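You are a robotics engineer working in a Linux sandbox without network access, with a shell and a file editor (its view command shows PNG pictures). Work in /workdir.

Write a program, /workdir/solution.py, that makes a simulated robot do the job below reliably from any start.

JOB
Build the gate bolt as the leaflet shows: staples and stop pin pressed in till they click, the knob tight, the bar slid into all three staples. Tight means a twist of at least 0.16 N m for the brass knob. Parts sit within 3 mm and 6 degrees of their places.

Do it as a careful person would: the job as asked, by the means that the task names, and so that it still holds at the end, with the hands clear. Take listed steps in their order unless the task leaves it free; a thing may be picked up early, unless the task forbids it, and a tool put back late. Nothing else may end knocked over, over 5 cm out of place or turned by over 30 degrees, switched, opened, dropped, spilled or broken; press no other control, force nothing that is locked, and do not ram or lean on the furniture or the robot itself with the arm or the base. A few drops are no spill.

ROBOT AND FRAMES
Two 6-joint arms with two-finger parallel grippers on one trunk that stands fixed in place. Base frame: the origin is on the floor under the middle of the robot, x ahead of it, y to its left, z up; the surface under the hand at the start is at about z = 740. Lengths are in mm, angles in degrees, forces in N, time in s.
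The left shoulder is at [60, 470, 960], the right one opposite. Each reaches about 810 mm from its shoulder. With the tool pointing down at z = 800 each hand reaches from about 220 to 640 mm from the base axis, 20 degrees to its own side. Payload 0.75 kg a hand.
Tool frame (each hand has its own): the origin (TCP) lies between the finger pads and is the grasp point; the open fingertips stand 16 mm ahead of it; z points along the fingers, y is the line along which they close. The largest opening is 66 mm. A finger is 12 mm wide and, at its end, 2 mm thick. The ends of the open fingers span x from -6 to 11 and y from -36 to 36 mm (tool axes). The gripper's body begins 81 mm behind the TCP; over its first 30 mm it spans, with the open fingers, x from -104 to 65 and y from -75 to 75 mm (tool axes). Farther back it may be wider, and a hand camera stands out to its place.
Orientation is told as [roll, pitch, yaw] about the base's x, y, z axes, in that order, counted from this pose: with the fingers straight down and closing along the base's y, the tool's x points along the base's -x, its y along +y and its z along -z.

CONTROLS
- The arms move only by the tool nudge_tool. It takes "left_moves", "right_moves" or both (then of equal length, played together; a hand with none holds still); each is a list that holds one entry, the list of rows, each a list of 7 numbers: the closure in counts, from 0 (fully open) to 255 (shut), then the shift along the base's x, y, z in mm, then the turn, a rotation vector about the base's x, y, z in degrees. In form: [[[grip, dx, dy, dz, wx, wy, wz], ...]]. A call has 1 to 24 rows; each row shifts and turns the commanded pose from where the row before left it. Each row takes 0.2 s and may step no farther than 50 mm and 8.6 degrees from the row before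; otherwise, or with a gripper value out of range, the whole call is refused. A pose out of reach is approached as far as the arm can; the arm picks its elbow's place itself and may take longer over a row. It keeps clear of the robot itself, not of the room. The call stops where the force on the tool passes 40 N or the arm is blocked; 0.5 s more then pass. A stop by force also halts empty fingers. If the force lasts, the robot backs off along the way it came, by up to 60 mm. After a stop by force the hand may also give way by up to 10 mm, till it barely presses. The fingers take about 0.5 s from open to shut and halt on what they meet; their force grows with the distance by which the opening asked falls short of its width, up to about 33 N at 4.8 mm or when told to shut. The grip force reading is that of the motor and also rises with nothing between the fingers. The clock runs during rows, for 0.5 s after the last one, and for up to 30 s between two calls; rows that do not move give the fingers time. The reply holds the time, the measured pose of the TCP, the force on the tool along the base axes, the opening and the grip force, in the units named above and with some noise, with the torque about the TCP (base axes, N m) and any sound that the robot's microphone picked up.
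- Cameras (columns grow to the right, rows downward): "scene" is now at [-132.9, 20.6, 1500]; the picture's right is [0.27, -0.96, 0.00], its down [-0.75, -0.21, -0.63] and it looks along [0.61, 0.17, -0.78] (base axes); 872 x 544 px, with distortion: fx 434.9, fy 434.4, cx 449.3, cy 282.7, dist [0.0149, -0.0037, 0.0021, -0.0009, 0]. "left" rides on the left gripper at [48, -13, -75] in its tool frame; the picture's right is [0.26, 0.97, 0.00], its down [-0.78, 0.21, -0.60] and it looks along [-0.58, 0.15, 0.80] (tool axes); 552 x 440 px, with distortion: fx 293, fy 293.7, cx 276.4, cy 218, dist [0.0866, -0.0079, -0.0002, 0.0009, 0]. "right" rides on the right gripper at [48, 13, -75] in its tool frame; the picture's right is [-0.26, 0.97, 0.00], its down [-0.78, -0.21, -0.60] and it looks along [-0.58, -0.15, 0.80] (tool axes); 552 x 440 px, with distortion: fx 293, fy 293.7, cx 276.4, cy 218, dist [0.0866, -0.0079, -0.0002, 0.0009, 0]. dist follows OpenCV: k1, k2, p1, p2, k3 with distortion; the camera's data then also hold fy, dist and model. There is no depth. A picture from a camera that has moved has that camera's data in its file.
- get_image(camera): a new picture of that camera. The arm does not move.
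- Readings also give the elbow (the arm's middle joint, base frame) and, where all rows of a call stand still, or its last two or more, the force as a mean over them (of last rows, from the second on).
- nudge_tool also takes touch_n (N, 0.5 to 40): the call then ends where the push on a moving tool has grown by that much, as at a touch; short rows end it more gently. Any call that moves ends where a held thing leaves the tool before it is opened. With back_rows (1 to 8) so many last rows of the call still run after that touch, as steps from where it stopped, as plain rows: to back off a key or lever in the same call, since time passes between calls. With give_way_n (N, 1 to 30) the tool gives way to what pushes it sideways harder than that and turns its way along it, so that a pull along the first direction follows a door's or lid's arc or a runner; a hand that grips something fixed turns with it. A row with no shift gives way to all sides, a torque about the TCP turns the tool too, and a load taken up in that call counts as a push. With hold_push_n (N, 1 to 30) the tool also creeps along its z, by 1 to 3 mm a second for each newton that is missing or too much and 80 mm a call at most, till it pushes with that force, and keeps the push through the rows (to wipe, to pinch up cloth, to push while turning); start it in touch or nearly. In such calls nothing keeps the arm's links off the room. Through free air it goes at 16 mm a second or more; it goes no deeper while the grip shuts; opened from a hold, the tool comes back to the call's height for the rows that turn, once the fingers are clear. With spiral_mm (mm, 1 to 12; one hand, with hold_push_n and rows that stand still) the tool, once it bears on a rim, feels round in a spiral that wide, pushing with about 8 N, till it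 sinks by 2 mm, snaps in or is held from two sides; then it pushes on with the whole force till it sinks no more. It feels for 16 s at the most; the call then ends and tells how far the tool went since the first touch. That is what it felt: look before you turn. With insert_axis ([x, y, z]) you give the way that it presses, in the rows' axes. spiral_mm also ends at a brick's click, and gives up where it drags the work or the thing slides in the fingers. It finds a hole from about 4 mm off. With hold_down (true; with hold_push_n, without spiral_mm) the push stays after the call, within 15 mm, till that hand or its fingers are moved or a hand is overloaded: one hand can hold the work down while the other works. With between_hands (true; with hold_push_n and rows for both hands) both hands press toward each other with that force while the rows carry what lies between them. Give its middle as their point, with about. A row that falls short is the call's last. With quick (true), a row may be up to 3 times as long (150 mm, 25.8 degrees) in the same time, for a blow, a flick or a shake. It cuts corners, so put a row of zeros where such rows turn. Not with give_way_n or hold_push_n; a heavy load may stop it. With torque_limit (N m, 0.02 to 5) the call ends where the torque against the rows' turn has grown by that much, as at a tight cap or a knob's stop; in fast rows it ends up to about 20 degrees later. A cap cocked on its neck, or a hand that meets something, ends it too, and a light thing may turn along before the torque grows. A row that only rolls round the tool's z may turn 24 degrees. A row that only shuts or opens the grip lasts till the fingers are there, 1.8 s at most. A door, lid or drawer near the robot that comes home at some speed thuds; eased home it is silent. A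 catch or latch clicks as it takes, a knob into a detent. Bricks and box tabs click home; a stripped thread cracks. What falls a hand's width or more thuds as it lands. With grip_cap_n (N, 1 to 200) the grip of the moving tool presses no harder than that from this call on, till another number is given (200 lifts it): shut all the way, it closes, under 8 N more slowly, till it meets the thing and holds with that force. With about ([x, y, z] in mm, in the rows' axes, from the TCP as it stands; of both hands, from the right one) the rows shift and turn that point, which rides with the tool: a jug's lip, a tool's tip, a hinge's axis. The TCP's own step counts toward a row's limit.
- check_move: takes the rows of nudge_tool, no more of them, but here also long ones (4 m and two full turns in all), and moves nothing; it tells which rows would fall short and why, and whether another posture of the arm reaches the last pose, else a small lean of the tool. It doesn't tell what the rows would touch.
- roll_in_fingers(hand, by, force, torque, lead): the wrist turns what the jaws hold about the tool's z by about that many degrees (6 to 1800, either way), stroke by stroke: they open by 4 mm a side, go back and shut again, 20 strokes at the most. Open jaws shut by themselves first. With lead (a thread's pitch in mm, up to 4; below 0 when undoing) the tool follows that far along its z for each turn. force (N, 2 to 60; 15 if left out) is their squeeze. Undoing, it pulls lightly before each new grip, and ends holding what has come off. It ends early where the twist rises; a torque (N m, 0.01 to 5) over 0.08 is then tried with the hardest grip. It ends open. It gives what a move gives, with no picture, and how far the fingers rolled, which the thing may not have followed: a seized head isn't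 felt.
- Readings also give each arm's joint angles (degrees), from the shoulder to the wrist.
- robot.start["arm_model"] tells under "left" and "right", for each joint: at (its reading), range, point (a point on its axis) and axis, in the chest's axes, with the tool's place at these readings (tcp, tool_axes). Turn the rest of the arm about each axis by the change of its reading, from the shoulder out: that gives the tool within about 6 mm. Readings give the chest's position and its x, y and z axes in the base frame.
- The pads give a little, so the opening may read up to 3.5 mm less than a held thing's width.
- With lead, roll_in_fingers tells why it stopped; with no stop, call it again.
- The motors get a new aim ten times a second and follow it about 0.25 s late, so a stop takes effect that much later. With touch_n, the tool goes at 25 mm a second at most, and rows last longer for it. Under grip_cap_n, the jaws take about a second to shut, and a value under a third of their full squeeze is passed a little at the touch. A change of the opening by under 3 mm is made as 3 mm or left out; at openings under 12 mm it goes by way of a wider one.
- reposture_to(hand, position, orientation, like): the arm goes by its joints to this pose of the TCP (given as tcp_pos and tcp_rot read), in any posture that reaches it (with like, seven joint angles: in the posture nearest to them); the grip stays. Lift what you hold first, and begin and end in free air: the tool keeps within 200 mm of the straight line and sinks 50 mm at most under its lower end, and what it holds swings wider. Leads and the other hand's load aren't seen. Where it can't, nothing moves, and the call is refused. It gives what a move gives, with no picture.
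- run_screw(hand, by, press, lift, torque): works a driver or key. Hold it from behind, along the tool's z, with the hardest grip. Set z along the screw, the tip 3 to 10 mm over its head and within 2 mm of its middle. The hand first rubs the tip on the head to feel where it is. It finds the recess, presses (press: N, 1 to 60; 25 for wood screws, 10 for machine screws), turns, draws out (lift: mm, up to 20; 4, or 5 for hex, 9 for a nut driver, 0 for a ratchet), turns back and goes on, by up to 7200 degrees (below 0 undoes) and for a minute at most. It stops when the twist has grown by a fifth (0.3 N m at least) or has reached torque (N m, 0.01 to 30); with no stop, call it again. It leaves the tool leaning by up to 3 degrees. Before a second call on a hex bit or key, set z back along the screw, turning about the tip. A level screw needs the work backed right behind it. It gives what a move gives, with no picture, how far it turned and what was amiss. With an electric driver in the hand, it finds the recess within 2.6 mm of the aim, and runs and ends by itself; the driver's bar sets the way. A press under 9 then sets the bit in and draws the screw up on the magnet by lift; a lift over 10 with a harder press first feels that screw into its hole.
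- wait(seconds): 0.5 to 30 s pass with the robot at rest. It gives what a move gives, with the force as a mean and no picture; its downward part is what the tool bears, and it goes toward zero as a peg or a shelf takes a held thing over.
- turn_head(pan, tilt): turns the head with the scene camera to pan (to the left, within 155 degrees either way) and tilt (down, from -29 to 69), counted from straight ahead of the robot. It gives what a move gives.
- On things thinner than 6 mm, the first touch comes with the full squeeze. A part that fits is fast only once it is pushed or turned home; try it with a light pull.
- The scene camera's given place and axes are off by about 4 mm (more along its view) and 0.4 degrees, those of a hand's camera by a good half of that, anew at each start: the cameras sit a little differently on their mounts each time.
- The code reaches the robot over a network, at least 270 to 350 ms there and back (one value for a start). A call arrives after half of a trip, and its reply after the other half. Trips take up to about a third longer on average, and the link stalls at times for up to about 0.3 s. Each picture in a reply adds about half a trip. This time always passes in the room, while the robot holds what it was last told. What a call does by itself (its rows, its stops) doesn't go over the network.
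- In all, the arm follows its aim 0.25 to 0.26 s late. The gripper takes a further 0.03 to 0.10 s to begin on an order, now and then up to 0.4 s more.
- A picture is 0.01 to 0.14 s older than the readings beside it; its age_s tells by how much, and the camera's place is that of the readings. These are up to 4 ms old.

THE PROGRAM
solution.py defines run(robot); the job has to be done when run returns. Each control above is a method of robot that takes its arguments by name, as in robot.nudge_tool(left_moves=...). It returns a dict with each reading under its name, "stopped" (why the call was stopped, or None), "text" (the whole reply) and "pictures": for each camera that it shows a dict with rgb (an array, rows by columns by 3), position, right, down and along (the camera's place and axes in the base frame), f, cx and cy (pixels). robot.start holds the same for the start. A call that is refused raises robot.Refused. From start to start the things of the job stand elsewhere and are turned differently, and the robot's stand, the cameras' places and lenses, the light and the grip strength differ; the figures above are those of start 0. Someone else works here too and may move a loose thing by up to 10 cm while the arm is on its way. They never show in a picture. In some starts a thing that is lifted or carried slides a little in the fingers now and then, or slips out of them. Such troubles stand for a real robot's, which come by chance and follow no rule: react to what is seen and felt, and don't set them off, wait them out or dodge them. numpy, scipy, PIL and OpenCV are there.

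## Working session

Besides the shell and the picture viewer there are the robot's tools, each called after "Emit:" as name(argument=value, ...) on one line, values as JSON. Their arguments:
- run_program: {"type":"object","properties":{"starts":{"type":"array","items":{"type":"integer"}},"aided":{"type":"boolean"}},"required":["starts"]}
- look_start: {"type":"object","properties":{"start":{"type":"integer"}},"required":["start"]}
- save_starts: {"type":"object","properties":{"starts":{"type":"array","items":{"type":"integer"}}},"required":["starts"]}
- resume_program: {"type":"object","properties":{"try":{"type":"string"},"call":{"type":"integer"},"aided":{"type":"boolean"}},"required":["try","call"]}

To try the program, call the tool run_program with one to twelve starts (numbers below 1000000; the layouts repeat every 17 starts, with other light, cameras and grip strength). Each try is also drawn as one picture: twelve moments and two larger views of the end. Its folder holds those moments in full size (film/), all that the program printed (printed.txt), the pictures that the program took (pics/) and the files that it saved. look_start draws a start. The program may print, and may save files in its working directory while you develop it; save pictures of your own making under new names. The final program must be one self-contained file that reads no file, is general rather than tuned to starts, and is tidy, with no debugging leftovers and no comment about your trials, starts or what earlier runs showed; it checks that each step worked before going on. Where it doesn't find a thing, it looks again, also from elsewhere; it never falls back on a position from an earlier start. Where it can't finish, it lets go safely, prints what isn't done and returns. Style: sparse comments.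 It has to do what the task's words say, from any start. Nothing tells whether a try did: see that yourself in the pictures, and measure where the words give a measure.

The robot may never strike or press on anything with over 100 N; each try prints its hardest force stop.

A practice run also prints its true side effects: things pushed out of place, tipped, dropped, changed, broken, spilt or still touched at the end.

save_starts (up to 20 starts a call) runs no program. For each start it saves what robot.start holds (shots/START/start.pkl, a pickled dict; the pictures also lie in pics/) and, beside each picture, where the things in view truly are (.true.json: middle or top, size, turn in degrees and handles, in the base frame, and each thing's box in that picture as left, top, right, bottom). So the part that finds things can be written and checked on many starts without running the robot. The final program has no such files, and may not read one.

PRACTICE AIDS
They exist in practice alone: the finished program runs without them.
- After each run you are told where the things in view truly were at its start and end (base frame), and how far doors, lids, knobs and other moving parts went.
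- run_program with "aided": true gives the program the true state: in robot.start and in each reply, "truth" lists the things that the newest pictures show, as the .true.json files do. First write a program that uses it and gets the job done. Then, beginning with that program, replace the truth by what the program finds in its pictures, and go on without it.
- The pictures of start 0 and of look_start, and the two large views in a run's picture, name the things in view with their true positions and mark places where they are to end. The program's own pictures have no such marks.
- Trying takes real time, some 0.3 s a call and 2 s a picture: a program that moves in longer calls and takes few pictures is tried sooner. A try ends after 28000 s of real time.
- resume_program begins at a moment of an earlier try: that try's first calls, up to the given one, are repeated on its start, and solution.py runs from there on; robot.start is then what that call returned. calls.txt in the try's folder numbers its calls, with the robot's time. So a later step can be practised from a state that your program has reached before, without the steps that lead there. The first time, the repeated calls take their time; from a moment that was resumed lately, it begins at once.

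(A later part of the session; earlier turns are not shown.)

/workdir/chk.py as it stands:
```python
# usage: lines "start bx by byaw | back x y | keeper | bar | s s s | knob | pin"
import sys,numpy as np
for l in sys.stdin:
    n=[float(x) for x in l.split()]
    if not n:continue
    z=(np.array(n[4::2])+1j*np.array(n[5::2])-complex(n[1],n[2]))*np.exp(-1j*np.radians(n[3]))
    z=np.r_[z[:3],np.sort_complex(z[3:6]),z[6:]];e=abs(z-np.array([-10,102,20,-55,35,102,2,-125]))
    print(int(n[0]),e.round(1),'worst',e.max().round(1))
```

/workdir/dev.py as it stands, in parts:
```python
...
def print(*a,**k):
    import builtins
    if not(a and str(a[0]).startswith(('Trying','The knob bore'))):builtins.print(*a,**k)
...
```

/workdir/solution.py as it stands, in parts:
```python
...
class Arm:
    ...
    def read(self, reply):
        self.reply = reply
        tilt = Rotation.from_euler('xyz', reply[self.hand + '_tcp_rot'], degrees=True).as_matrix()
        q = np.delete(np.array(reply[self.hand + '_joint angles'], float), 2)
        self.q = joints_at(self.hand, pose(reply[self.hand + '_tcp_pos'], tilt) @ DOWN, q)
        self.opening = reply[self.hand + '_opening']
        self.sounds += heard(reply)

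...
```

```bash
cd /workdir && cat src/a_geom.py src/b_shapes.py
```

```text
"""Builds the gate bolt.

The hand cameras calibrate the arms on the board and the rack. Parts are found by fitting their outlines to the pictures.
The board is pulled to one arm, which then takes the leaflet's steps in turn. Each step checks its own result;
after a mishap the hands are emptied, lost parts are looked for and the step is tried again.
"""
import collections
import contextlib
import copy
import functools
import itertools
import math

import cv2
import numpy as np
from numpy.linalg import inv, norm, solve
from scipy.spatial.transform import Rotation

RAD = np.pi / 180
EX, EY, EZ = np.eye(3)
TABLE = 740.0


# Poses are 4x4 matrices; lengths in mm, angles in degrees.

def rot(v):
    return cv2.Rodrigues(np.asarray(v, float) * RAD)[0]


def rotvec(R):
    s = np.array([R[2, 1] - R[1, 2], R[0, 2] - R[2, 0], R[1, 0] - R[0, 1]]) / 2
    c, n = (R[0, 0] + R[1, 1] + R[2, 2] - 1) / 2, norm(s)
    if c < -0.99:
        return Rotation.from_matrix(R[:3, :3]).as_rotvec() / RAD
    return s * (np.arctan2(n, c) / n if n > 1e-12 else 1) / RAD


def pose(p=(0, 0, 0), r=(0, 0, 0)):
    M = np.eye(4)
    M[:3, :3] = r if np.ndim(r) == 2 else rot(r)
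    M[:3, 3] = p
    return M


def turn(x=0, y=0, z=0):
    return pose(r=(x, y, z))


def shift(x=0, y=0, z=0):
    return pose((x, y, z))


def twist(x):
    return pose(x[:3], x[3:])


def untwist(M):
    return np.r_[M[:3, 3], rotvec(M)]


def apply(M, X):
    return np.asarray(X, float) @ M[:3, :3].T + M[:3, 3]


def skew(v):
    return np.array([[0, -v[2], v[1]], [v[2], 0, -v[0]], [-v[1], v[0], 0]])


def adjoint(M):
    A = np.zeros((6, 6))
    A[:3, :3] = A[3:, 3:] = M[:3, :3]
    A[:3, 3:] = skew(M[:3, 3]) @ M[:3, :3] * RAD
    return A


def heading(v):
    return np.arctan2(v[1], v[0]) / RAD


def flat(p):
    """A point or direction on the table as a complex number."""
    return p[0] + 1j * p[1]


def wrap(a, period=360):
    return (a + period / 2) % period - period / 2


def angle(a, b):
    return np.arccos(np.clip(a @ b / norm(a) / norm(b), -1, 1)) / RAD


def gap(A, B):
    return norm(A[:3, 3] - B[:3, 3]), norm(rotvec(A[:3, :3].T @ B[:3, :3]))


def between(A, B, t):
    return pose(A[:3, 3] + t * (B[:3, 3] - A[:3, 3]), rot(t * rotvec(B[:3, :3] @ A[:3, :3].T)) @ A[:3, :3])


# The arms' kinematics, as the readings count them.

SIDE = {'left': -1, 'right': 1}
DOWN = turn(y=180)
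UPPER, FORE, HAND = np.hypot(60, 300), 300.0, 199.7
CRANK = np.arctan2(60, 300) / RAD
FLANGE = pose((HAND, 0, 0), (0, 90, 0))
MOUNT = {'left': twist([47.7, -12.6, -75.25, -31.15, -23.99, 72.42]),
         'right': twist([47.7, 12.6, -75.25, -25.68, -33.36, 100.8])}


def shoulder(hand):
    return np.array([60, -470.0 * SIDE[hand], 960])


def forward(hand, q):
    """The tool's pose, and the point and axis of each joint."""
    s = SIDE[hand]
    M, points, axes = np.eye(4), [], []
    links = (shoulder(hand), (0, 0, 0), (60, 0, 300), (FORE, 0, 0), (0, 0, 0), (0, 0, 0))
    for link, axis, a in zip(links, (s * EZ, EY, EY, s * EX, EY, s * EX), q - np.array([0, 0, 90, 0, 0, 0])):
        M = M @ pose(link, axis * a)
        points.append(M[:3, 3])
        axes.append(M[:3, :3] @ axis)
    return M @ FLANGE, np.array(points), np.array(axes)


def jacobian(hand, q):
    M, points, axes = forward(hand, q)
    return np.c_[np.cross(axes, M[:3, 3] - points) * RAD, axes].T


def inverse(hand, M):
    s = SIDE[hand]
    (xx, yx, zx, px), (xy, yy, zy, py), (xz, yz, zz, pz) = M[:3].tolist()
    wx, wy, wz = px - HAND * zx - 60, py - HAND * zy + 470 * s, pz - HAND * zz - 960
    d = math.hypot(wx, wy, wz)
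    if not 60 < d < UPPER + FORE:
        return None
    waist = math.atan2(wy, wx)
    lift = math.asin(wz / d) + math.acos((UPPER ** 2 + d * d - FORE ** 2) / (2 * UPPER * d))
    elbow = math.pi - math.acos((UPPER ** 2 + FORE ** 2 - d * d) / (2 * UPPER * FORE))
    cw, sw, cp, sp = math.cos(waist), math.sin(waist), math.cos(elbow - lift), math.sin(elbow - lift)
    along = lambda x, y, z: cp * (cw * x + sw * y) - sp * z
    roll = math.atan2(cw * zy - sw * zx, -sp * (cw * zx + sw * zy) - cp * zz)
    return np.array([s * waist, (90 - CRANK) * RAD - lift, elbow + CRANK * RAD, s * roll,
                     math.acos(max(-1, min(1, along(zx, zy, zz)))), s * math.atan2(along(yx, yy, yz), -along(xx, xy, xz))]) / RAD


def joints_at(hand, M, q):
    """The joint angles near q that give the pose M."""
    scale = np.array([1, 1, 1, 3, 3, 3])
    for _ in range(3):
        A, J = forward(hand, q)[0], jacobian(hand, q) * scale[:, None]
        miss = np.r_[M[:3, 3] - A[:3, 3], rotvec(M[:3, :3] @ A[:3, :3].T)] * scale
        q = q + solve(J.T @ J + 0.01 * np.eye(6), J.T @ miss)
    return q


# A shape is a list of convex pieces: (corner points, material).

def box(x0, x1, y0, y1, z0, z1):
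    return np.array(list(itertools.product((x0, x1), (y0, y1), (z0, z1))), float)


def lathe(x, y, profile, n=16):
    a = np.arange(n) * 2 * np.pi / n
    return np.array([[x + r * np.cos(t), y + r * np.sin(t), z] for r, z in profile for t in a])


def placed(shape, M):
    return [(apply(M, X), material) for X, material in shape]


def plate(half, peg_x, leg_xs):
    slab = np.concatenate([lathe(x, y, [(5, 0), (5, 5)]) for x in (5 - half, half - 5) for y in (-22, 22)])
    return ([(slab, 'metal')] + [(lathe(x, y, [(3.35, 5)]), 'hole') for x in (-peg_x, peg_x) for y in (-PEG_Y, PEG_Y)]
            + [(lathe(x, y, [(3.1, 5)]), 'hole') for x in leg_xs for y in (-LEG_Y, LEG_Y)])


BOARD_H = 28.0
PIN_X, STAPLE_X, LEG_Y = -125.0, (-55.0, 35.0, 102.0), 12.6
PEG_X, PEG_Y = (-73.0, 53.0, 85.0, 119.0), 19.0
BOARD = ([(box(-150, 150, -58, 58, -26.8, 0), 'wood'), (lathe(PIN_X, 0, [(3.1, 0)]), 'hole')]
         + [(lathe(x, y, [(2.62, 0)]), 'hole') for x in STAPLE_X for y in (-LEG_Y, LEG_Y)]
         + [(lathe(x, y, [(3, 0), (3, 4.7), (1.3, 8.6)]), 'metal') for x in PEG_X for y in (-PEG_Y, PEG_Y)])
BACK, KEEPER = plate(75, 63, (-45, 45)), plate(26, 17, (0,))
BAR_X, BORE_X = 20.0, -18.0
BORE = [(lathe(BORE_X, 0, [(3.8, 6)]), 'hole')]
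BAR_BODY = [(box(-95, 87, -9, 9, -6, 6), 'unseen'), (box(87, 95, -5.5, 5.5, -3.2, 3.2), 'unseen')]
BAR_CORNERS = np.r_[BAR_BODY[0][0], BAR_BODY[1][0][4:]]
BAR_FACES = [(normal, [(BAR_CORNERS[BAR_CORNERS @ normal > 0], 'steel')] + holes)
             for normal, holes in ((EZ, BORE), (-EZ, []), (EY, []), (-EY, []))]
BAR = BAR_BODY + BAR_FACES[0][1]
STAPLE = ([(np.r_[box(-7, 7, -16, 16, 13.2, 15.4), box(-7, 7, -12, 12, 18.2, 18.2)], 'metal')]
          + [(box(-7, 7, 10 * s, 16 * s, 0, 13.2), 'metal') for s in (1, -1)]
          + [(lathe(0, y, [(2.33, 0), (2.33, -13.6), (1.2, -16)]), 'metal') for y in (-LEG_Y, LEG_Y)])
KNOB = [(lathe(0, 0, [(3.5, 32.6), (9.2, 30.9), (13.4, 25.9), (13.4, 16.2), (5.6, 10)], 24), 'brass'),
        (lathe(0, 0, [(5.6, 10), (5.6, 5)]), 'brass'), (lathe(0, 0, [(5.6, 5), (7.8, 2.3), (7.8, 0)]), 'brass'),
        (lathe(0, 0, [(2.85, 0), (2.85, -7)]), 'metal')]
PIN = [(lathe(0, 0, [(1.5, 19.7), (4.6, 18.2), (7.5, 15.5), (7.5, 0)]), 'metal'),
       (lathe(0, 0, [(2.85, 0), (2.85, -11.5), (1.45, -13.8)]), 'metal')]
REST = ([(box(-108, 108, y - 6, y + 6, 0, 14), 'wood') for y in (-56, -15, 15, 56)]
        + [(box(x - 8, x + 8, -56, 56, 0, 5), 'wood') for x in (-60, 60)])
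RACK = ([(box(-120, 120, -28, 28, 0, 24), 'wood'), (lathe(50, 0, [(3.9, 24)]), 'hole'), (lathe(98, 0, [(5, 24)]), 'hole')]
        + [(lathe(x, y, [(3.55, 24)]), 'hole') for x in (-95, -45, 5) for y in (-LEG_Y, LEG_Y)])

# The gripper, in the tool's frame. TIP lies between the ends of the fingers.
TIP = np.array([3.5, 0, 16.2])
BLADE = np.r_[box(-1.4, 8.4, -0.1, 2, 16.2, 16.2), box(-24.7, -24.7, 6.4, 27.6, -48, -48), box(20, 20, 7.2, 27.6, -42, -42)]
PUSHER = np.array([[-1.4, 0, 16.2], [8.4, 0, 16.2], [-4.1, 0, 8.7], [9.9, 0, 8.7]])
KNUCKLE = np.r_[lathe(17.3, -50.5, [(10.9, 8.2), (10.9, 25.5)])[:, [0, 2, 1]], box(-28, 20, 7, 25.5, -70, -48)]


def fingers(opening, pieces=(BLADE, KNUCKLE)):
    return [(X * [1, s, 1] + [0, s * opening / 2, 0], 'metal') for s in (1, -1) for X in pieces]


def lattice(x0, x1, y0, y1, z0, z1, step=16):
    axes = [np.linspace(a, b, int(np.ceil((b - a) / step)) + 1) for a, b in ((x0, x1), (y0, y1), (z0, z1))]
    X = np.array(list(itertools.product(*axes)))
    return X[((X == X.min(0)) | (X == X.max(0))).any(1)]


BULGES = ((38, -78), (52, -70), (65, -82), (52, -95), (-55, -100), (-70, -92), (-85, -84), (-104, -96), (-104, -112), (-80, -135))
BODY = np.concatenate([lattice(-24, 24, -75, 75, -100, -72), lattice(-38, 32, -36, 36, -140, -84, 24),
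                       lattice(-34, 34, -34, 34, -240, -150, 34)] + [lattice(x, x, -27, 27, z, z) for x, z in BULGES])
FINGER = np.unique(np.concatenate([lattice(-1.4 - 25 * t, 8.4 + 14 * t, 6 * t, 2 + 29 * t, *[16.2 - 62 * t] * 2, 14)
                                   for t in np.r_[0, 0.06, 0.13, 0.2:1.2:0.12]]), axis=0)
```

```bash
cd /workdir && cp solution.py final_067.py && rm -rf src_c15 && cp -r src src_c15
```

```text
(no output)
```

Emit:
run_program(starts=[195,196,197,198,199,200,201,202,203,204,205,206])

```text
start 195: the program ran to its end; ended at 2172 s after 932 calls; force stops 0; side effects: none; picture: runs/067_start195/film.png
truly, at the start (base frame, mm): oak show board middle [529.0, 125.0, 758.0], turned 155.0 degrees; back plate middle [476.0, 468.0, 751.0], turned -167.0 degrees; keeper plate middle [467.0, 346.0, 752.0], turned 116.0 degrees; slide bar middle [299.0, 296.0, 746.0], turned -82.0 degrees; guide staple middle [310.0, 105.0, 747.0], turned -126.0 degrees; guide staple middle [533.0, -219.0, 747.0], turned 143.0 degrees; guide staple middle [523.0, -126.0, 747.0], turned 77.0 degrees; brass knob middle [321.0, -362.0, 753.0], turned -5.0 degrees; stop pin middle [504.0, -25.0, 748.0], turned 86.0 degrees; plate rest middle [380.0, 389.0, 747.0], turned -81.0 degrees; staple rack middle [370.0, -180.0, 752.0], turned -90.0 degrees
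truly, at the end (base frame, mm): oak show board middle [446.0, 183.0, 758.0], turned -138.0 degrees; back plate middle [453.0, 190.0, 770.0], turned 42.0 degrees; keeper plate middle [370.0, 116.0, 770.0], turned -139.0 degrees; slide bar middle [431.0, 170.0, 779.0], turned -138.0 degrees; guide staple middle [487.0, 220.0, 774.0], turned -138.0 degrees; guide staple middle [370.0, 115.0, 774.0], turned 43.0 degrees; guide staple middle [420.0, 160.0, 774.0], turned -138.0 degrees; brass knob middle [445.0, 182.0, 797.0], turned 32.0 degrees; stop pin middle [540.0, 266.0, 771.0], turned 40.0 degrees; plate rest middle [380.0, 389.0, 747.0], turned -81.0 degrees; staple rack middle [370.0, -180.0, 752.0], turned -90.0 degrees
The knob bore a twist of 0.33 N m.
The gate bolt is built.

start 196: the program ran to its end; ended at 2123 s after 920 calls; force stops 0; side effects: none; picture: runs/067_start196/film.png
truly, at the start (base frame, mm): oak show board middle [546.0, 180.0, 758.0], turned -101.0 degrees; back plate middle [515.0, 557.0, 756.0], turned 31.0 degrees; keeper plate middle [403.0, 259.0, 742.0], turned 103.0 degrees; slide bar middle [467.0, 371.0, 749.0], turned -4.0 degrees; guide staple middle [317.0, -200.0, 747.0], turned 2.0 degrees; guide staple middle [315.0, 146.0, 747.0], turned 152.0 degrees; guide staple middle [410.0, 146.0, 747.0], turned -149.0 degrees; brass knob middle [384.0, -266.0, 753.0], turned 119.0 degrees; stop pin middle [462.0, -213.0, 748.0], turned -77.0 degrees; staple rack middle [370.0, -80.0, 752.0], turned -90.0 degrees; plate rest middle [460.0, 500.0, 747.0], turned -93.0 degrees
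truly, at the end (base frame, mm): oak show board middle [521.0, 212.0, 758.0], turned -95.0 degrees; back plate middle [522.0, 222.0, 770.0], turned -95.0 degrees; keeper plate middle [513.0, 111.0, 770.0], turned 85.0 degrees; slide bar middle [520.0, 193.0, 779.0], turned -95.0 degrees; guide staple middle [512.0, 111.0, 774.0], turned 85.0 degrees; guide staple middle [526.0, 267.0, 774.0], turned 85.0 degrees; guide staple middle [518.0, 178.0, 774.0], turned 84.0 degrees; brass knob middle [521.0, 211.0, 797.0], turned 75.0 degrees; stop pin middle [532.0, 337.0, 771.0], turned 96.0 degrees; plate rest middle [460.0, 500.0, 747.0], turned -93.0 degrees
Trying again, as the staple has moved.
The knob bore a twist of 0.33 N m.
The gate bolt is built.

start 197: the program ran to its end; ended at 2531 s after 1117 calls; force stops 0; side effects: none; picture: runs/067_start197/film.png
truly, at the start (base frame, mm): oak show board middle [525.0, 160.0, 758.0], turned -90.0 degrees; back plate middle [539.0, 494.0, 742.0], turned -62.0 degrees; keeper plate middle [308.0, 307.0, 742.0], turned -174.0 degrees; slide bar middle [330.0, 166.0, 746.0], turned -105.0 degrees; guide staple middle [643.0, 91.0, 747.0], turned 64.0 degrees; guide staple middle [496.0, -123.0, 747.0], turned 115.0 degrees; guide staple middle [412.0, 101.0, 747.0], turned 104.0 degrees; brass knob middle [526.0, -29.0, 753.0], turned -118.0 degrees; stop pin middle [347.0, -261.0, 748.0], turned -58.0 degrees; staple rack middle [370.0, -80.0, 752.0], turned -90.0 degrees; plate rest middle [395.0, 470.0, 747.0], turned -90.0 degrees
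truly, at the end (base frame, mm): oak show board middle [496.0, 193.0, 758.0], turned -86.0 degrees; back plate middle [495.0, 202.0, 770.0], turned 94.0 degrees; keeper plate middle [502.0, 91.0, 770.0], turned -86.0 degrees; slide bar middle [497.0, 172.0, 779.0], turned -86.0 degrees; guide staple middle [498.0, 158.0, 774.0], turned 94.0 degrees; guide staple middle [503.0, 91.0, 774.0], turned 94.0 degrees; guide staple middle [492.0, 248.0, 774.0], turned 93.0 degrees; brass knob middle [496.0, 190.0, 797.0], turned 109.0 degrees; stop pin middle [487.0, 318.0, 771.0], turned 104.0 degrees; plate rest middle [395.0, 470.0, 747.0], turned -90.0 degrees
Trying again, as the left arm was stopped: stopped in row 8 (left hand): the held thing left the tool; the commanded pose is now the measured one.
Trying again, as the left arm was stopped: stopped in row 4 (left hand): the held thing left the tool; the commanded pose is now the measured one.
Trying again, as the left arm was stopped: stopped in row 6 (left hand): the held thing left the tool; the commanded pose is now the measured one.
Trying again, as the left arm was stopped: stopped in row 8 (left hand): the held thing left the tool; the commanded pose is now the measured one.
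The knob bore a twist of 0.36 N m.
The gate bolt is built.

start 198: the program ran to its end; ended at 2276 s after 973 calls; force stops 0; side effects: none; picture: runs/067_start198/film.png
truly, at the start (base frame, mm): oak show board middle [499.0, 173.0, 758.0], turned -174.0 degrees; back plate middle [313.0, 386.0, 756.0], turned 90.0 degrees; keeper plate middle [575.0, 420.0, 742.0], turned 122.0 degrees; slide bar middle [544.0, 295.0, 746.0], turned -11.0 degrees; guide staple middle [296.0, -182.0, 747.0], turned -157.0 degrees; guide staple middle [316.0, 46.0, 747.0], turned 113.0 degrees; guide staple middle [551.0, 35.0, 747.0], turned 47.0 degrees; brass knob middle [428.0, -216.0, 753.0], turned -139.0 degrees; stop pin middle [303.0, -93.0, 748.0], turned -118.0 degrees; staple rack middle [370.0, -180.0, 752.0], turned -90.0 degrees; plate rest middle [370.0, 390.0, 747.0], turned -92.0 degrees
truly, at the end (base frame, mm): oak show board middle [418.0, 128.0, 758.0], turned -159.0 degrees; back plate middle [427.0, 132.0, 770.0], turned -158.0 degrees; keeper plate middle [322.0, 91.0, 770.0], turned -159.0 degrees; slide bar middle [398.0, 121.0, 779.0], turned -159.0 degrees; guide staple middle [323.0, 91.0, 774.0], turned 22.0 degrees; guide staple middle [469.0, 148.0, 774.0], turned -159.0 degrees; guide staple middle [385.0, 115.0, 774.0], turned -159.0 degrees; brass knob middle [415.0, 127.0, 797.0], turned 12.0 degrees; stop pin middle [534.0, 174.0, 771.0], turned 98.0 degrees; plate rest middle [371.0, 390.0, 747.0], turned -92.0 degrees; staple rack middle [370.0, -180.0, 752.0], turned -90.0 degrees
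Trying again, as the left arm was stopped: stopped in row 20 (left hand): the held thing left the tool; the commanded pose is now the measured one.
Trying again, as the left arm was stopped: stopped in row 11 (left hand): the held thing left the tool; the commanded pose is now the measured one.
The knob bore a twist of 0.30 N m.
The gate bolt is built.

start 199: the program ran to its end; ended at 2064 s after 921 calls; force stops 0; side effects: none; picture: runs/067_start199/film.png
truly, at the start (base frame, mm): oak show board middle [559.0, 133.0, 758.0], turned 79.0 degrees; back plate middle [410.0, 581.0, 756.0], turned -171.0 degrees; keeper plate middle [356.0, 268.0, 742.0], turned -4.0 degrees; slide bar middle [530.0, 403.0, 746.0], turned -101.0 degrees; guide staple middle [348.0, 109.0, 747.0], turned -176.0 degrees; guide staple middle [386.0, -277.0, 747.0], turned -37.0 degrees; guide staple middle [325.0, -108.0, 747.0], turned -84.0 degrees; brass knob middle [302.0, -51.0, 753.0], turned 60.0 degrees; stop pin middle [450.0, -75.0, 748.0], turned 16.0 degrees; staple rack middle [370.0, -80.0, 752.0], turned -90.0 degrees; plate rest middle [358.0, 495.0, 747.0], turned -91.0 degrees
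truly, at the end (base frame, mm): oak show board middle [520.0, 265.0, 758.0], turned 66.0 degrees; back plate middle [517.0, 256.0, 770.0], turned -114.0 degrees; keeper plate middle [562.0, 358.0, 770.0], turned -114.0 degrees; slide bar middle [528.0, 284.0, 779.0], turned 66.0 degrees; guide staple middle [498.0, 215.0, 774.0], turned 66.0 degrees; guide staple middle [562.0, 358.0, 774.0], turned -113.0 degrees; guide staple middle [534.0, 297.0, 774.0], turned 67.0 degrees; brass knob middle [521.0, 267.0, 797.0], turned -94.0 degrees; stop pin middle [469.0, 151.0, 771.0], turned 159.0 degrees; plate rest middle [358.0, 495.0, 747.0], turned -91.0 degrees
Trying again, as the keeper plate has moved.
The knob bore a twist of 0.32 N m.
The gate bolt is built.

start 200: the program ran to its end; ended at 2366 s after 984 calls; force stops 0; side effects: none; picture: runs/067_start200/film.png
truly, at the start (base frame, mm): oak show board middle [617.0, 202.0, 758.0], turned -89.0 degrees; back plate middle [420.0, 537.0, 756.0], turned -147.0 degrees; keeper plate middle [336.0, 312.0, 742.0], turned -140.0 degrees; slide bar middle [445.0, 275.0, 746.0], turned 62.0 degrees; guide staple middle [374.0, -242.0, 747.0], turned 94.0 degrees; guide staple middle [298.0, 204.0, 747.0], turned 110.0 degrees; guide staple middle [345.0, 131.0, 747.0], turned 34.0 degrees; brass knob middle [434.0, -168.0, 753.0], turned -138.0 degrees; stop pin middle [535.0, -27.0, 748.0], turned 93.0 degrees; staple rack middle [399.0, -62.0, 752.0], turned -96.0 degrees; plate rest middle [431.0, 539.0, 747.0], turned -71.0 degrees; leaflet middle [809.0, 180.0, 873.0], turned -87.0 degrees
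truly, at the end (base frame, mm): oak show board middle [505.0, 252.0, 758.0], turned -82.0 degrees; back plate middle [504.0, 262.0, 770.0], turned 98.0 degrees; keeper plate middle [519.0, 151.0, 770.0], turned 98.0 degrees; slide bar middle [508.0, 233.0, 779.0], turned -82.0 degrees; guide staple middle [519.0, 151.0, 774.0], turned 98.0 degrees; guide staple middle [498.0, 307.0, 774.0], turned 97.0 degrees; guide staple middle [510.0, 218.0, 774.0], turned 98.0 degrees; brass knob middle [506.0, 251.0, 797.0], turned 82.0 degrees; stop pin middle [488.0, 376.0, 771.0], turned 132.0 degrees; plate rest middle [431.0, 539.0, 747.0], turned -71.0 degrees
Trying again, as the left camera does not see the board as expected.
Trying again, as the grip on the peg failed.
Trying again, as the left arm was stopped: stopped in row 8 (left hand): the held thing left the tool; the commanded pose is now the measured one.
The knob bore a twist of 0.38 N m.
The gate bolt is built.

start 201: the program ran to its end; ended at 2561 s after 1096 calls; force stops 0; side effects: none; picture: runs/067_start201/film.png
truly, at the start (base frame, mm): oak show board middle [511.0, -42.0, 758.0], turned -95.0 degrees; back plate middle [339.0, -6.0, 742.0], turned -122.0 degrees; keeper plate middle [581.0, 233.0, 742.0], turned 152.0 degrees; slide bar middle [351.0, 284.0, 760.0], turned -91.0 degrees; guide staple middle [564.0, -299.0, 747.0], turned 172.0 degrees; guide staple middle [293.0, -302.0, 747.0], turned 124.0 degrees; guide staple middle [296.0, -144.0, 747.0], turned 161.0 degrees; brass knob middle [438.0, -255.0, 753.0], turned 69.0 degrees; stop pin middle [390.0, -118.0, 748.0], turned 118.0 degrees; staple rack middle [370.0, -280.0, 752.0], turned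 -90.0 degrees; plate rest middle [362.0, 242.0, 747.0], turned -85.0 degrees
truly, at the end (base frame, mm): oak show board middle [505.0, 240.0, 758.0], turned -84.0 degrees; back plate middle [504.0, 250.0, 770.0], turned -84.0 degrees; keeper plate middle [516.0, 138.0, 770.0], turned 96.0 degrees; slide bar middle [507.0, 220.0, 779.0], turned -84.0 degrees; guide staple middle [516.0, 138.0, 774.0], turned 96.0 degrees; guide staple middle [509.0, 205.0, 774.0], turned 97.0 degrees; guide staple middle [499.0, 294.0, 774.0], turned 96.0 degrees; brass knob middle [505.0, 238.0, 797.0], turned 167.0 degrees; stop pin middle [491.0, 364.0, 771.0], turned 62.0 degrees; staple rack middle [365.0, -280.0, 752.0], turned -88.0 degrees; plate rest middle [362.0, 242.0, 747.0], turned -84.0 degrees
Trying again, as the left arm was stopped: stopped in row 6 (left hand): the held thing left the tool; the commanded pose is now the measured one.
Trying again, as the left arm was stopped: stopped in row 15 (left hand): the held thing left the tool; the commanded pose is now the measured one.
Trying again, as the right arm was stopped: stopped in row 11 (right hand): the held thing left the tool; the commanded pose is now the measured one.
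Trying again, as the grip on the knob failed.
Trying again, as the left arm was stopped: stopped in row 7 (left hand): the held thing left the tool; the commanded pose is now the measured one.
The knob bore a twist of 0.40 N m.
The gate bolt is built.

start 202: the program ran to its end; ended at 2027 s after 874 calls; force stops 0; side effects: none; picture: runs/067_start202/film.png
truly, at the start (base frame, mm): oak show board middle [566.0, -16.0, 758.0], turned -91.0 degrees; back plate middle [368.0, 379.0, 753.0], turned 49.0 degrees; keeper plate middle [345.0, 174.0, 756.0], turned -176.0 degrees; slide bar middle [593.0, 228.0, 746.0], turned -154.0 degrees; guide staple middle [295.0, -233.0, 747.0], turned 68.0 degrees; guide staple middle [376.0, 41.0, 747.0], turned -43.0 degrees; guide staple middle [458.0, 5.0, 747.0], turned 140.0 degrees; brass knob middle [358.0, -79.0, 753.0], turned 65.0 degrees; stop pin middle [475.0, -229.0, 748.0], turned -83.0 degrees; staple rack middle [370.0, -280.0, 752.0], turned -90.0 degrees; plate rest middle [370.0, 238.0, 747.0], turned -99.0 degrees
truly, at the end (base frame, mm): oak show board middle [522.0, 252.0, 758.0], turned -100.0 degrees; back plate middle [523.0, 261.0, 770.0], turned -100.0 degrees; keeper plate middle [504.0, 151.0, 770.0], turned 80.0 degrees; slide bar middle [518.0, 231.0, 779.0], turned -100.0 degrees; guide staple middle [504.0, 151.0, 774.0], turned 80.0 degrees; guide staple middle [515.0, 217.0, 774.0], turned 80.0 degrees; guide staple middle [531.0, 306.0, 774.0], turned 80.0 degrees; brass knob middle [521.0, 249.0, 797.0], turned 70.0 degrees; stop pin middle [544.0, 375.0, 771.0], turned 124.0 degrees; staple rack middle [370.0, -280.0, 752.0], turned -90.0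 degrees; plate rest middle [370.0, 238.0, 747.0], turned -99.0 degrees
The knob bore a twist of 0.35 N m.
The gate bolt is built.

start 203: the program ran to its end; ended at 2343 s after 1020 calls; force stops 0; side effects: none; picture: runs/067_start203/film.png
truly, at the start (base frame, mm): oak show board middle [590.0, -94.0, 758.0], turned 107.0 degrees; back plate middle [507.0, 357.0, 756.0], turned 96.0 degrees; keeper plate middle [503.0, 173.0, 756.0], turned -54.0 degrees; slide bar middle [326.0, 74.0, 746.0], turned -108.0 degrees; guide staple middle [448.0, -44.0, 747.0], turned -85.0 degrees; guide staple middle [308.0, -97.0, 747.0], turned 122.0 degrees; guide staple middle [569.0, -315.0, 747.0], turned -81.0 degrees; brass knob middle [383.0, -130.0, 753.0], turned 22.0 degrees; stop pin middle [467.0, -168.0, 748.0], turned -15.0 degrees; staple rack middle [353.0, -271.0, 752.0], turned -93.0 degrees; plate rest middle [507.0, 240.0, 747.0], turned -71.0 degrees
truly, at the end (base frame, mm): oak show board middle [538.0, -281.0, 758.0], turned 80.0 degrees; back plate middle [536.0, -291.0, 770.0], turned 80.0 degrees; keeper plate middle [555.0, -180.0, 770.0], turned -100.0 degrees; slide bar middle [541.0, -260.0, 779.0], turned 80.0 degrees; guide staple middle [555.0, -181.0, 774.0], turned -100.0 degrees; guide staple middle [544.0, -247.0, 774.0], turned -100.0 degrees; guide staple middle [529.0, -335.0, 774.0], turned -99.0 degrees; brass knob middle [538.0, -278.0, 797.0], turned -124.0 degrees; stop pin middle [517.0, -404.0, 771.0], turned -94.0 degrees; staple rack middle [353.0, -271.0, 752.0], turned -93.0 degrees
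The knob bore a twist of 0.29 N m.
The gate bolt is built.

start 204: the program ran to its end; ended at 2376 s after 1058 calls; force stops 0; side effects: none; picture: runs/067_start204/film.png
truly, at the start (base frame, mm): oak show board middle [558.0, 98.0, 758.0], turned -86.0 degrees; back plate middle [403.0, 539.0, 753.0], turned 66.0 degrees; keeper plate middle [351.0, 354.0, 757.0], turned 44.0 degrees; slide bar middle [515.0, 417.0, 754.0], turned -168.0 degrees; guide staple middle [357.0, 183.0, 747.0], turned 163.0 degrees; guide staple middle [573.0, -258.0, 747.0], turned 4.0 degrees; guide staple middle [314.0, 8.0, 747.0], turned -56.0 degrees; brass knob middle [302.0, -158.0, 753.0], turned -145.0 degrees; stop pin middle [343.0, -347.0, 748.0], turned -60.0 degrees; staple rack middle [370.0, -180.0, 752.0], turned -90.0 degrees; plate rest middle [381.0, 389.0, 747.0], turned -72.0 degrees
truly, at the end (base frame, mm): oak show board middle [492.0, 201.0, 758.0], turned -121.0 degrees; back plate middle [498.0, 210.0, 770.0], turned -121.0 degrees; keeper plate middle [440.0, 114.0, 770.0], turned 59.0 degrees; slide bar middle [482.0, 185.0, 779.0], turned -121.0 degrees; guide staple middle [520.0, 249.0, 774.0], turned -121.0 degrees; guide staple middle [440.0, 114.0, 774.0], turned 59.0 degrees; guide staple middle [474.0, 171.0, 774.0], turned -121.0 degrees; brass knob middle [491.0, 200.0, 797.0], turned 79.0 degrees; stop pin middle [556.0, 309.0, 771.0], turned 40.0 degrees; plate rest middle [381.0, 389.0, 747.0], turned -72.0 degrees; staple rack middle [370.0, -180.0, 752.0], turned -90.0 degrees
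Trying again, as the grip on the peg failed.
Trying again, as the grip on the peg failed.
Trying again, as the board has moved.
Trying again, as the left arm was stopped: stopped in row 5 (left hand): the held thing left the tool; the commanded pose is now the measured one.
The knob bore a twist of 0.38 N m.
The gate bolt is built.

start 205: the program ran to its end; ended at 2106 s after 921 calls; force stops 0; side effects: none; picture: runs/067_start205/film.png
truly, at the start (base frame, mm): oak show board middle [617.0, 75.0, 758.0], turned 93.0 degrees; back plate middle [386.0, 53.0, 742.0], turned -88.0 degrees; keeper plate middle [338.0, 427.0, 752.0], turned 43.0 degrees; slide bar middle [601.0, 393.0, 746.0], turned 49.0 degrees; guide staple middle [393.0, -456.0, 747.0], turned -49.0 degrees; guide staple middle [475.0, -156.0, 747.0], turned 56.0 degrees; guide staple middle [481.0, -55.0, 747.0], turned 140.0 degrees; brass knob middle [312.0, -34.0, 753.0], turned -157.0 degrees; stop pin middle [321.0, -304.0, 748.0], turned 81.0 degrees; staple rack middle [370.0, -230.0, 752.0], turned -90.0 degrees; plate rest middle [398.0, 363.0, 747.0], turned -110.0 degrees
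truly, at the end (base frame, mm): oak show board middle [532.0, 264.0, 758.0], turned 57.0 degrees; back plate middle [527.0, 256.0, 770.0], turned -123.0 degrees; keeper plate middle [588.0, 349.0, 770.0], turned -123.0 degrees; slide bar middle [543.0, 281.0, 779.0], turned 57.0 degrees; guide staple middle [587.0, 350.0, 774.0], turned -124.0 degrees; guide staple middle [551.0, 293.0, 774.0], turned -122.0 degrees; guide staple middle [502.0, 218.0, 774.0], turned -123.0 degrees; brass knob middle [533.0, 266.0, 797.0], turned -164.0 degrees; stop pin middle [464.0, 159.0, 771.0], turned -154.0 degrees; plate rest middle [398.0, 363.0, 747.0], turned -110.0 degrees; staple rack middle [370.0, -230.0, 752.0], turned -90.0 degrees
The knob bore a twist of 0.25 N m.
The gate bolt is built.

start 206: the program ran to its end; ended at 2169 s after 950 calls; force stops 0; side effects: none; picture: runs/067_start206/film.png
truly, at the start (base frame, mm): oak show board middle [556.0, -43.0, 758.0], turned -104.0 degrees; back plate middle [608.0, 263.0, 742.0], turned -127.0 degrees; keeper plate middle [461.0, 340.0, 756.0], turned 52.0 degrees; slide bar middle [367.0, 10.0, 746.0], turned -49.0 degrees; guide staple middle [619.0, -275.0, 747.0], turned 34.0 degrees; guide staple middle [373.0, -108.0, 747.0], turned -127.0 degrees; guide staple middle [302.0, -325.0, 747.0], turned 12.0 degrees; brass knob middle [316.0, -144.0, 753.0], turned 93.0 degrees; stop pin middle [576.0, -272.0, 748.0], turned -49.0 degrees; staple rack middle [370.0, -280.0, 752.0], turned -90.0 degrees; plate rest middle [381.0, 267.0, 747.0], turned -105.0 degrees
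truly, at the end (base frame, mm): oak show board middle [526.0, 250.0, 758.0], turned -99.0 degrees; back plate middle [527.0, 259.0, 770.0], turned 81.0 degrees; keeper plate middle [510.0, 149.0, 770.0], turned -99.0 degrees; slide bar middle [522.0, 229.0, 779.0], turned -99.0 degrees; guide staple middle [510.0, 149.0, 774.0], turned 81.0 degrees; guide staple middle [535.0, 304.0, 774.0], turned 80.0 degrees; guide staple middle [520.0, 215.0, 774.0], turned 81.0 degrees; brass knob middle [525.0, 247.0, 797.0], turned 98.0 degrees; stop pin middle [545.0, 373.0, 771.0], turned 68.0 degrees; staple rack middle [370.0, -280.0, 752.0], turned -90.0 degrees; plate rest middle [381.0, 267.0, 747.0], turned -105.0 degrees
Trying again, as the back plate has moved.
The knob bore a twist of 0.30 N m.
The gate bolt is built.
```

```bash
cd /workdir && cmp solution.py final_067.py && echo same && python3 chk.py <<'E'
195 446 183 -138 453 190 370 116 431 170 487 220 370 115 420 160 445 182 540 266
196 521 212 -95 522 222 513 111 520 193 512 111 526 267 518 178 521 211 532 337
197 496 193 -86 495 202 502 91 497 172 498 158 503 91 492 248 496 190 487 318
198 418 128 -159 427 132 322 91 398 121 323 91 469 148 385 115 415 127 534 174
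199 520 265 66 517 256 562 358 528 284 498 215 562 358 534 297 521 267 469 151
200 505 252 -82 504 262 519 151 508 233 519 151 498 307 510 218 506 251 488 376
201 505 240 -84 504 250 516 138 507 220 516 138 509 205 499 294 505 238 491 364
202 522 252 -100 523 261 504 151 518 231 504 151 515 217 531 306 521 249 544 375
203 538 -281 80 536 -291 555 -180 541 -260 555 -181 544 -247 529 -335 538 -278 517 -404
204 492 201 -121 498 210 440 114 482 185 520 249 440 114 474 171 491 200 556 309
205 532 264 57 527 256 588 349 543 281 587 350 551 293 502 218 533 266 464 159
206 526 250 -99 527 259 510 149 522 229 510 149 535 304 520 215 525 247 545 373
E
ls runs/067_start197; ls runs/067_start197/film; for s in $(seq 195 206); do echo $s $(grep -c -i -E 'snap|click' runs/067_start$s/calls.txt); done; head -5 runs/067_start197/calls.txt; cat runs/067_start197/printed.txt
```

```text
same
195 [0.5 1.3 0.4 0.2 0.4 0.3 0.6 1.3] worst 1.3
196 [0.1 1.1 1.2 0.3 0.9 0.6 1.  0.5] worst 1.2
197 [1.  1.1 1.1 0.2 0.4 0.3 1.  0.4] worst 1.1
198 [0.5 0.9 1.3 0.5 0.6 0.5 1.2 1.4] worst 1.4
199 [1.1 0.5 0.7 0.4 0.2 0.5 0.3 0.2] worst 1.1
200 [0.4 0.2 0.8 0.8 0.7 0.2 1.2 0.5] worst 1.2
201 [0.1 0.7 0.1 0.7 0.4 0.7 0.2 1. ] worst 1.0
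202 [1.1 0.6 1.4 0.6 1.1 0.6 1.2 0.3] worst 1.4
203 [0.3 0.9 1.4 0.6 0.5 0.8 1.1 0.7] worst 1.4
204 [1.  0.7 1.2 0.9 0.  0.7 0.7 0.9] worst 1.2
205 [0.6 0.7 0.3 0.1 0.4 0.7 0.3 0.2] worst 0.7
206 [1.  0.3 1.5 0.5 0.7 0.3 1.2 0.7] worst 1.5
calls.txt
film
film.png
pics
printed.txt
solution.py
00_0s.png
01_53s.png
02_155s.png
03_241s.png
04_394s.png
05_587s.png
06_907s.png
07_1117s.png
08_1379s.png
09_1623s.png
10_2219s.png
11_2531s.png
195 0
196 0
197 0
198 0
199 0
200 0
201 0
202 0
203 0
204 0
205 0
206 0
1 1.5 s turn_head
2 4.8 s nudge_tool
3 9.5 s nudge_tool
4 9.8 s get_image
5 16.0 s nudge_tool
Trying again, as the left arm was stopped: stopped in row 8 (left hand): the held thing left the tool; the commanded pose is now the measured one.
Trying again, as the left arm was stopped: stopped in row 4 (left hand): the held thing left the tool; the commanded pose is now the measured one.
Trying again, as the left arm was stopped: stopped in row 6 (left hand): the held thing left the tool; the commanded pose is now the measured one.
Trying again, as the left arm was stopped: stopped in row 8 (left hand): the held thing left the tool; the commanded pose is now the measured one.
The knob bore a twist of 0.36 N m.
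The gate bolt is built.
```

View /workdir/runs/067_start201/film.png

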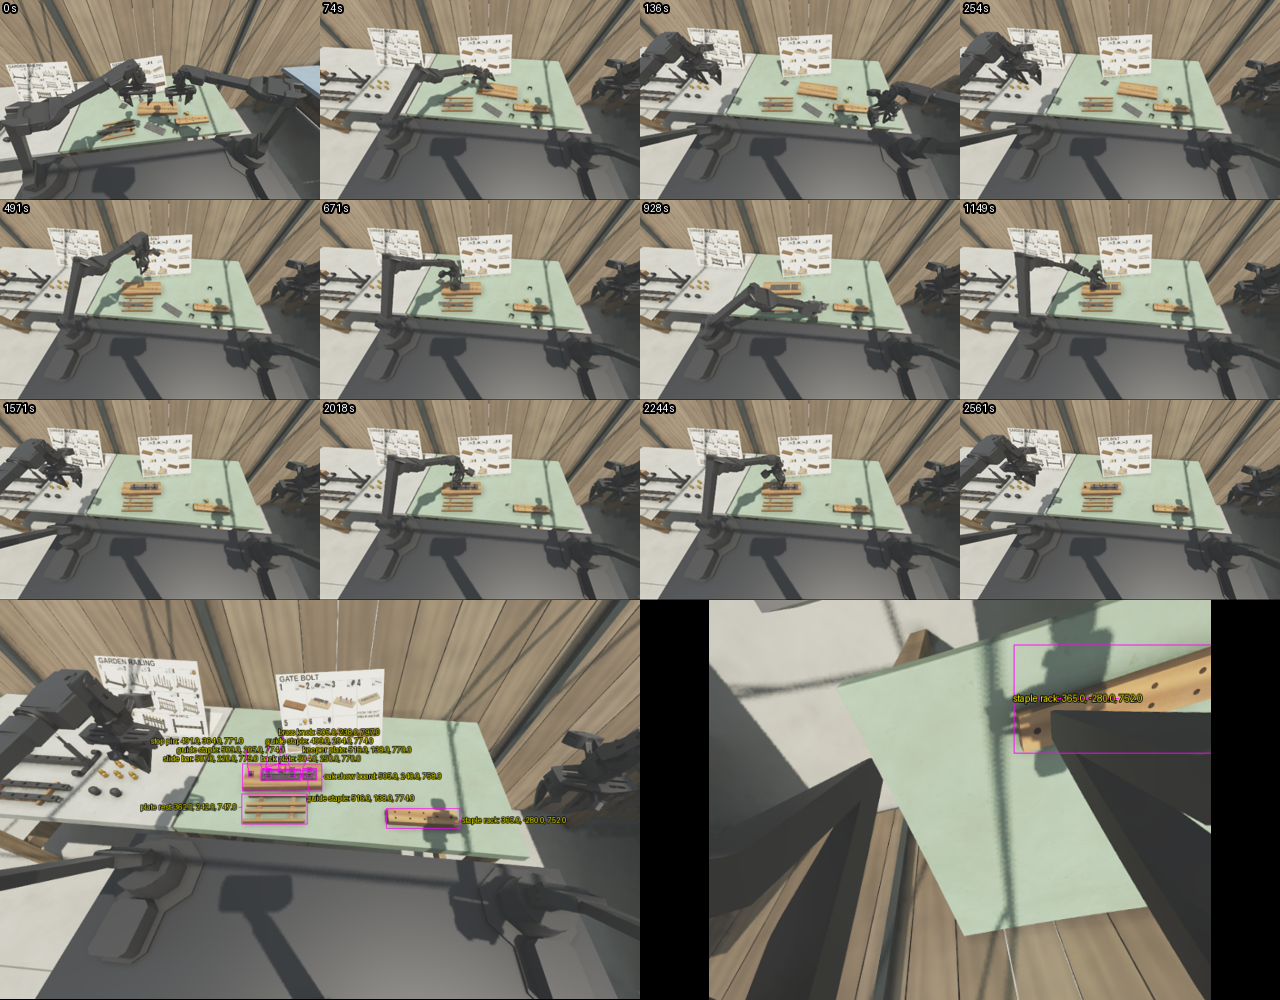

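```bash
cd /workdir && grep -n -E '\bopen\(|pickle|imwrite|imread|truth|sys\.|os\.|/workdir|TODO|debug' solution.py; echo '--- comments'; grep -n '#' solution.py; echo '--- prints'; grep -n 'print(' solution.py; for s in $(seq 195 206); do cmp -s solution.py runs/067_start$s/solution.py && echo -n "ok "; done; echo; for s in $(seq 195 206); do echo $s slips $(grep -c 'left the tool' runs/067_start$s/printed.txt) grips $(grep -c 'grip on' runs/067_start$s/printed.txt); done; ls runs/067_start201/pics | tail -6; cat mont.py
```

```text
--- comments
24:# Poses are 4x4 matrices; lengths in mm, angles in degrees.
101:# The arms' kinematics, as the readings count them.
160:# A shape is a list of convex pieces: (corner points, material).
208:# The gripper, in the tool's frame. TIP lies between the ends of the fingers.
232:# Hues, as the logarithms of red and of blue over green.
927:# What each kind is told by: material, step and range of the turns tried, size of a map cell, width of the rim compared with it.
1688:# Places along the board's axis where the builder works, and how far from its shoulder they may be:
1689:# with the board across its line of sight, and with the board in that line.
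1839:# Twists on the knob beyond the wrist's own friction, in N m: the one aimed at and the least that counts as tight.
--- prints
1702:def footprint(thing):
1724:    prints = [footprint(thing) for thing in others]
2103:        print(f'The knob bore a twist of {borne:.2f} N m.')
2131:                print(f'Trying again, as {trouble}.')
2224:                print(f'The {arm.hand} hand is not parked, as {trouble}.')
2231:        print('The gate bolt is built.')
2233:        print(f'Giving up, as {trouble}. Not done:', ', '.join(step[0] for step in job.todo) + '.')
ok ok ok ok ok ok ok ok ok ok ok ok 
195 slips 0 grips 0
196 slips 0 grips 0
197 slips 4 grips 0
198 slips 2 grips 0
199 slips 0 grips 0
200 slips 1 grips 1
201 slips 4 grips 1
202 slips 0 grips 0
203 slips 0 grips 0
204 slips 1 grips 2
205 slips 0 grips 0
206 slips 0 grips 0
892_left.json
892_left.png
908_left.json
908_left.png
910_left.json
910_left.png
import sys,cv2,numpy as np
# usage: mont.py out cols scale [rot] files...
out=sys.argv[1];cols=int(sys.argv[2]);sc=float(sys.argv[3]);fs=sys.argv[4:]
rot=False
if fs[0]=='rot':rot=True;fs=fs[1:]
ims=[]
for f in fs:
    i=cv2.imread(f)
    if rot:i=i[::-1,::-1].copy()
    i=cv2.resize(i,None,fx=sc,fy=sc,interpolation=cv2.INTER_CUBIC if sc>1 else cv2.INTER_AREA)
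    cv2.putText(i,f.split('/')[-1][:-4],(3,14),0,.5,(0,0,255),1)
    ims.append(i)
H=max(i.shape[0] for i in ims);W=max(i.shape[1] for i in ims)
ims=[np.pad(i,((0,H-i.shape[0]),(0,W-i.shape[1]),(0,0))) for i in ims]
while len(ims)%cols:ims.append(np.zeros_like(ims[0]))
cv2.imwrite(out,np.vstack([np.hstack(ims[k:k+cols]) for k in range(0,len(ims),cols)]))
```

```bash
cd /workdir && F=""; for s in $(seq 195 206); do F="$F $(ls runs/067_start$s/pics/*.png | grep -E 'left|right' | sort -V | tail -1)"; done; echo $F; python3 mont.py v/end067.png 4 0.7 $F
```

```text
runs/067_start195/pics/979_left.png runs/067_start196/pics/965_left.png runs/067_start197/pics/1159_left.png runs/067_start198/pics/1019_left.png runs/067_start199/pics/966_left.png runs/067_start200/pics/1027_left.png runs/067_start201/pics/1145_left.png runs/067_start202/pics/921_left.png runs/067_start203/pics/1059_right.png runs/067_start204/pics/1102_left.png runs/067_start205/pics/965_left.png runs/067_start206/pics/990_left.png
```

View /workdir/v/end067.png

```text
The path /workdir/v/end067.png does not exist. Please provide a valid path.
```

```bash
cd /workdir && ls -d v; ls v | tail -3; F=""; for s in $(seq 195 206); do F="$F $(ls runs/067_start$s/pics/*.png | grep -E 'left|right' | sort -V | tail -1)"; done; python3 mont.py /workdir/v/end067.png 4 0.7 $F; echo rc $?; ls -la v/end067.png; df -h /workdir | tail -1
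```

```text
v
m16.png
m4.png
m8.png
rc 0
/dev/vda        252G   82G   24K 100% /ls: cannot access 'v/end067.png': No such file or directory
```

```bash
cd /workdir && du -sh runs v shots data pics 2>/dev/null; du -s runs/* | sort -n | tail -3; ls runs | sed 's/_start.*//' | uniq -c | tr '\n' ' '; echo; wc -c solution.py final_067.py; python3 -c "import ast;ast.parse(open('solution.py').read());print('parses')"; for s in $(seq 195 206); do echo -n "$(find runs/067_start$s -size 0 -type f | wc -l) "; done
```

```text
79G	runs
18M	v
69M	shots
31M	data
4.0K	pics
973356	runs/060_start150
1000860	runs/057_start126
1117440	runs/064_start181
      1 002       1 003       1 004       1 005       2 006       2 007       2 008       1 009       1 010       1 011       1 012       1 013       1 014       1 015       1 016       1 017       1 018       1 019       1 020       9 021       8 022       1 023       1 024       1 025       1 026       1 027       1 028       1 029       1 030       1 031       1 032       2 033      12 034       3 035       2 036       4 037       4 038       2 039       8 040       1 041       1 042       1 043      12 044       1 045       1 046       1 047       1 048       1 049      12 050       1 051      12 052      12 053      12 054      10 055       8 056      10 057       8 058      12 059       6 060      12 061       1 062      10 063      10 064       1 065      12 066      12 067 
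110148 solution.py
110148 final_067.py
220296 total
parses
0 0 0 0 0 0 0 0 0 0 0 0 
```

```bash
cd /workdir && rm -rf runs/0[0-4][0-9]_start*/pics runs/05[0-3]_start*/pics && df -h /workdir | tail -1; F=""; for s in $(seq 195 206); do F="$F $(ls runs/067_start$s/pics/*.png | grep -E 'left|right' | sort -V | tail -1)"; done; python3 mont.py v/end067.png 4 0.7 $F; ls -la v/end067.png; cmp solution.py runs/067_start206/solution.py && echo 'solution is the tested file'
```

```text
/dev/vda        252G   78G  3.7G  96% /
-rw-r--r-- 1 agent agent 1708112 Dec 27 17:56 v/end067.png
solution is the tested file
```

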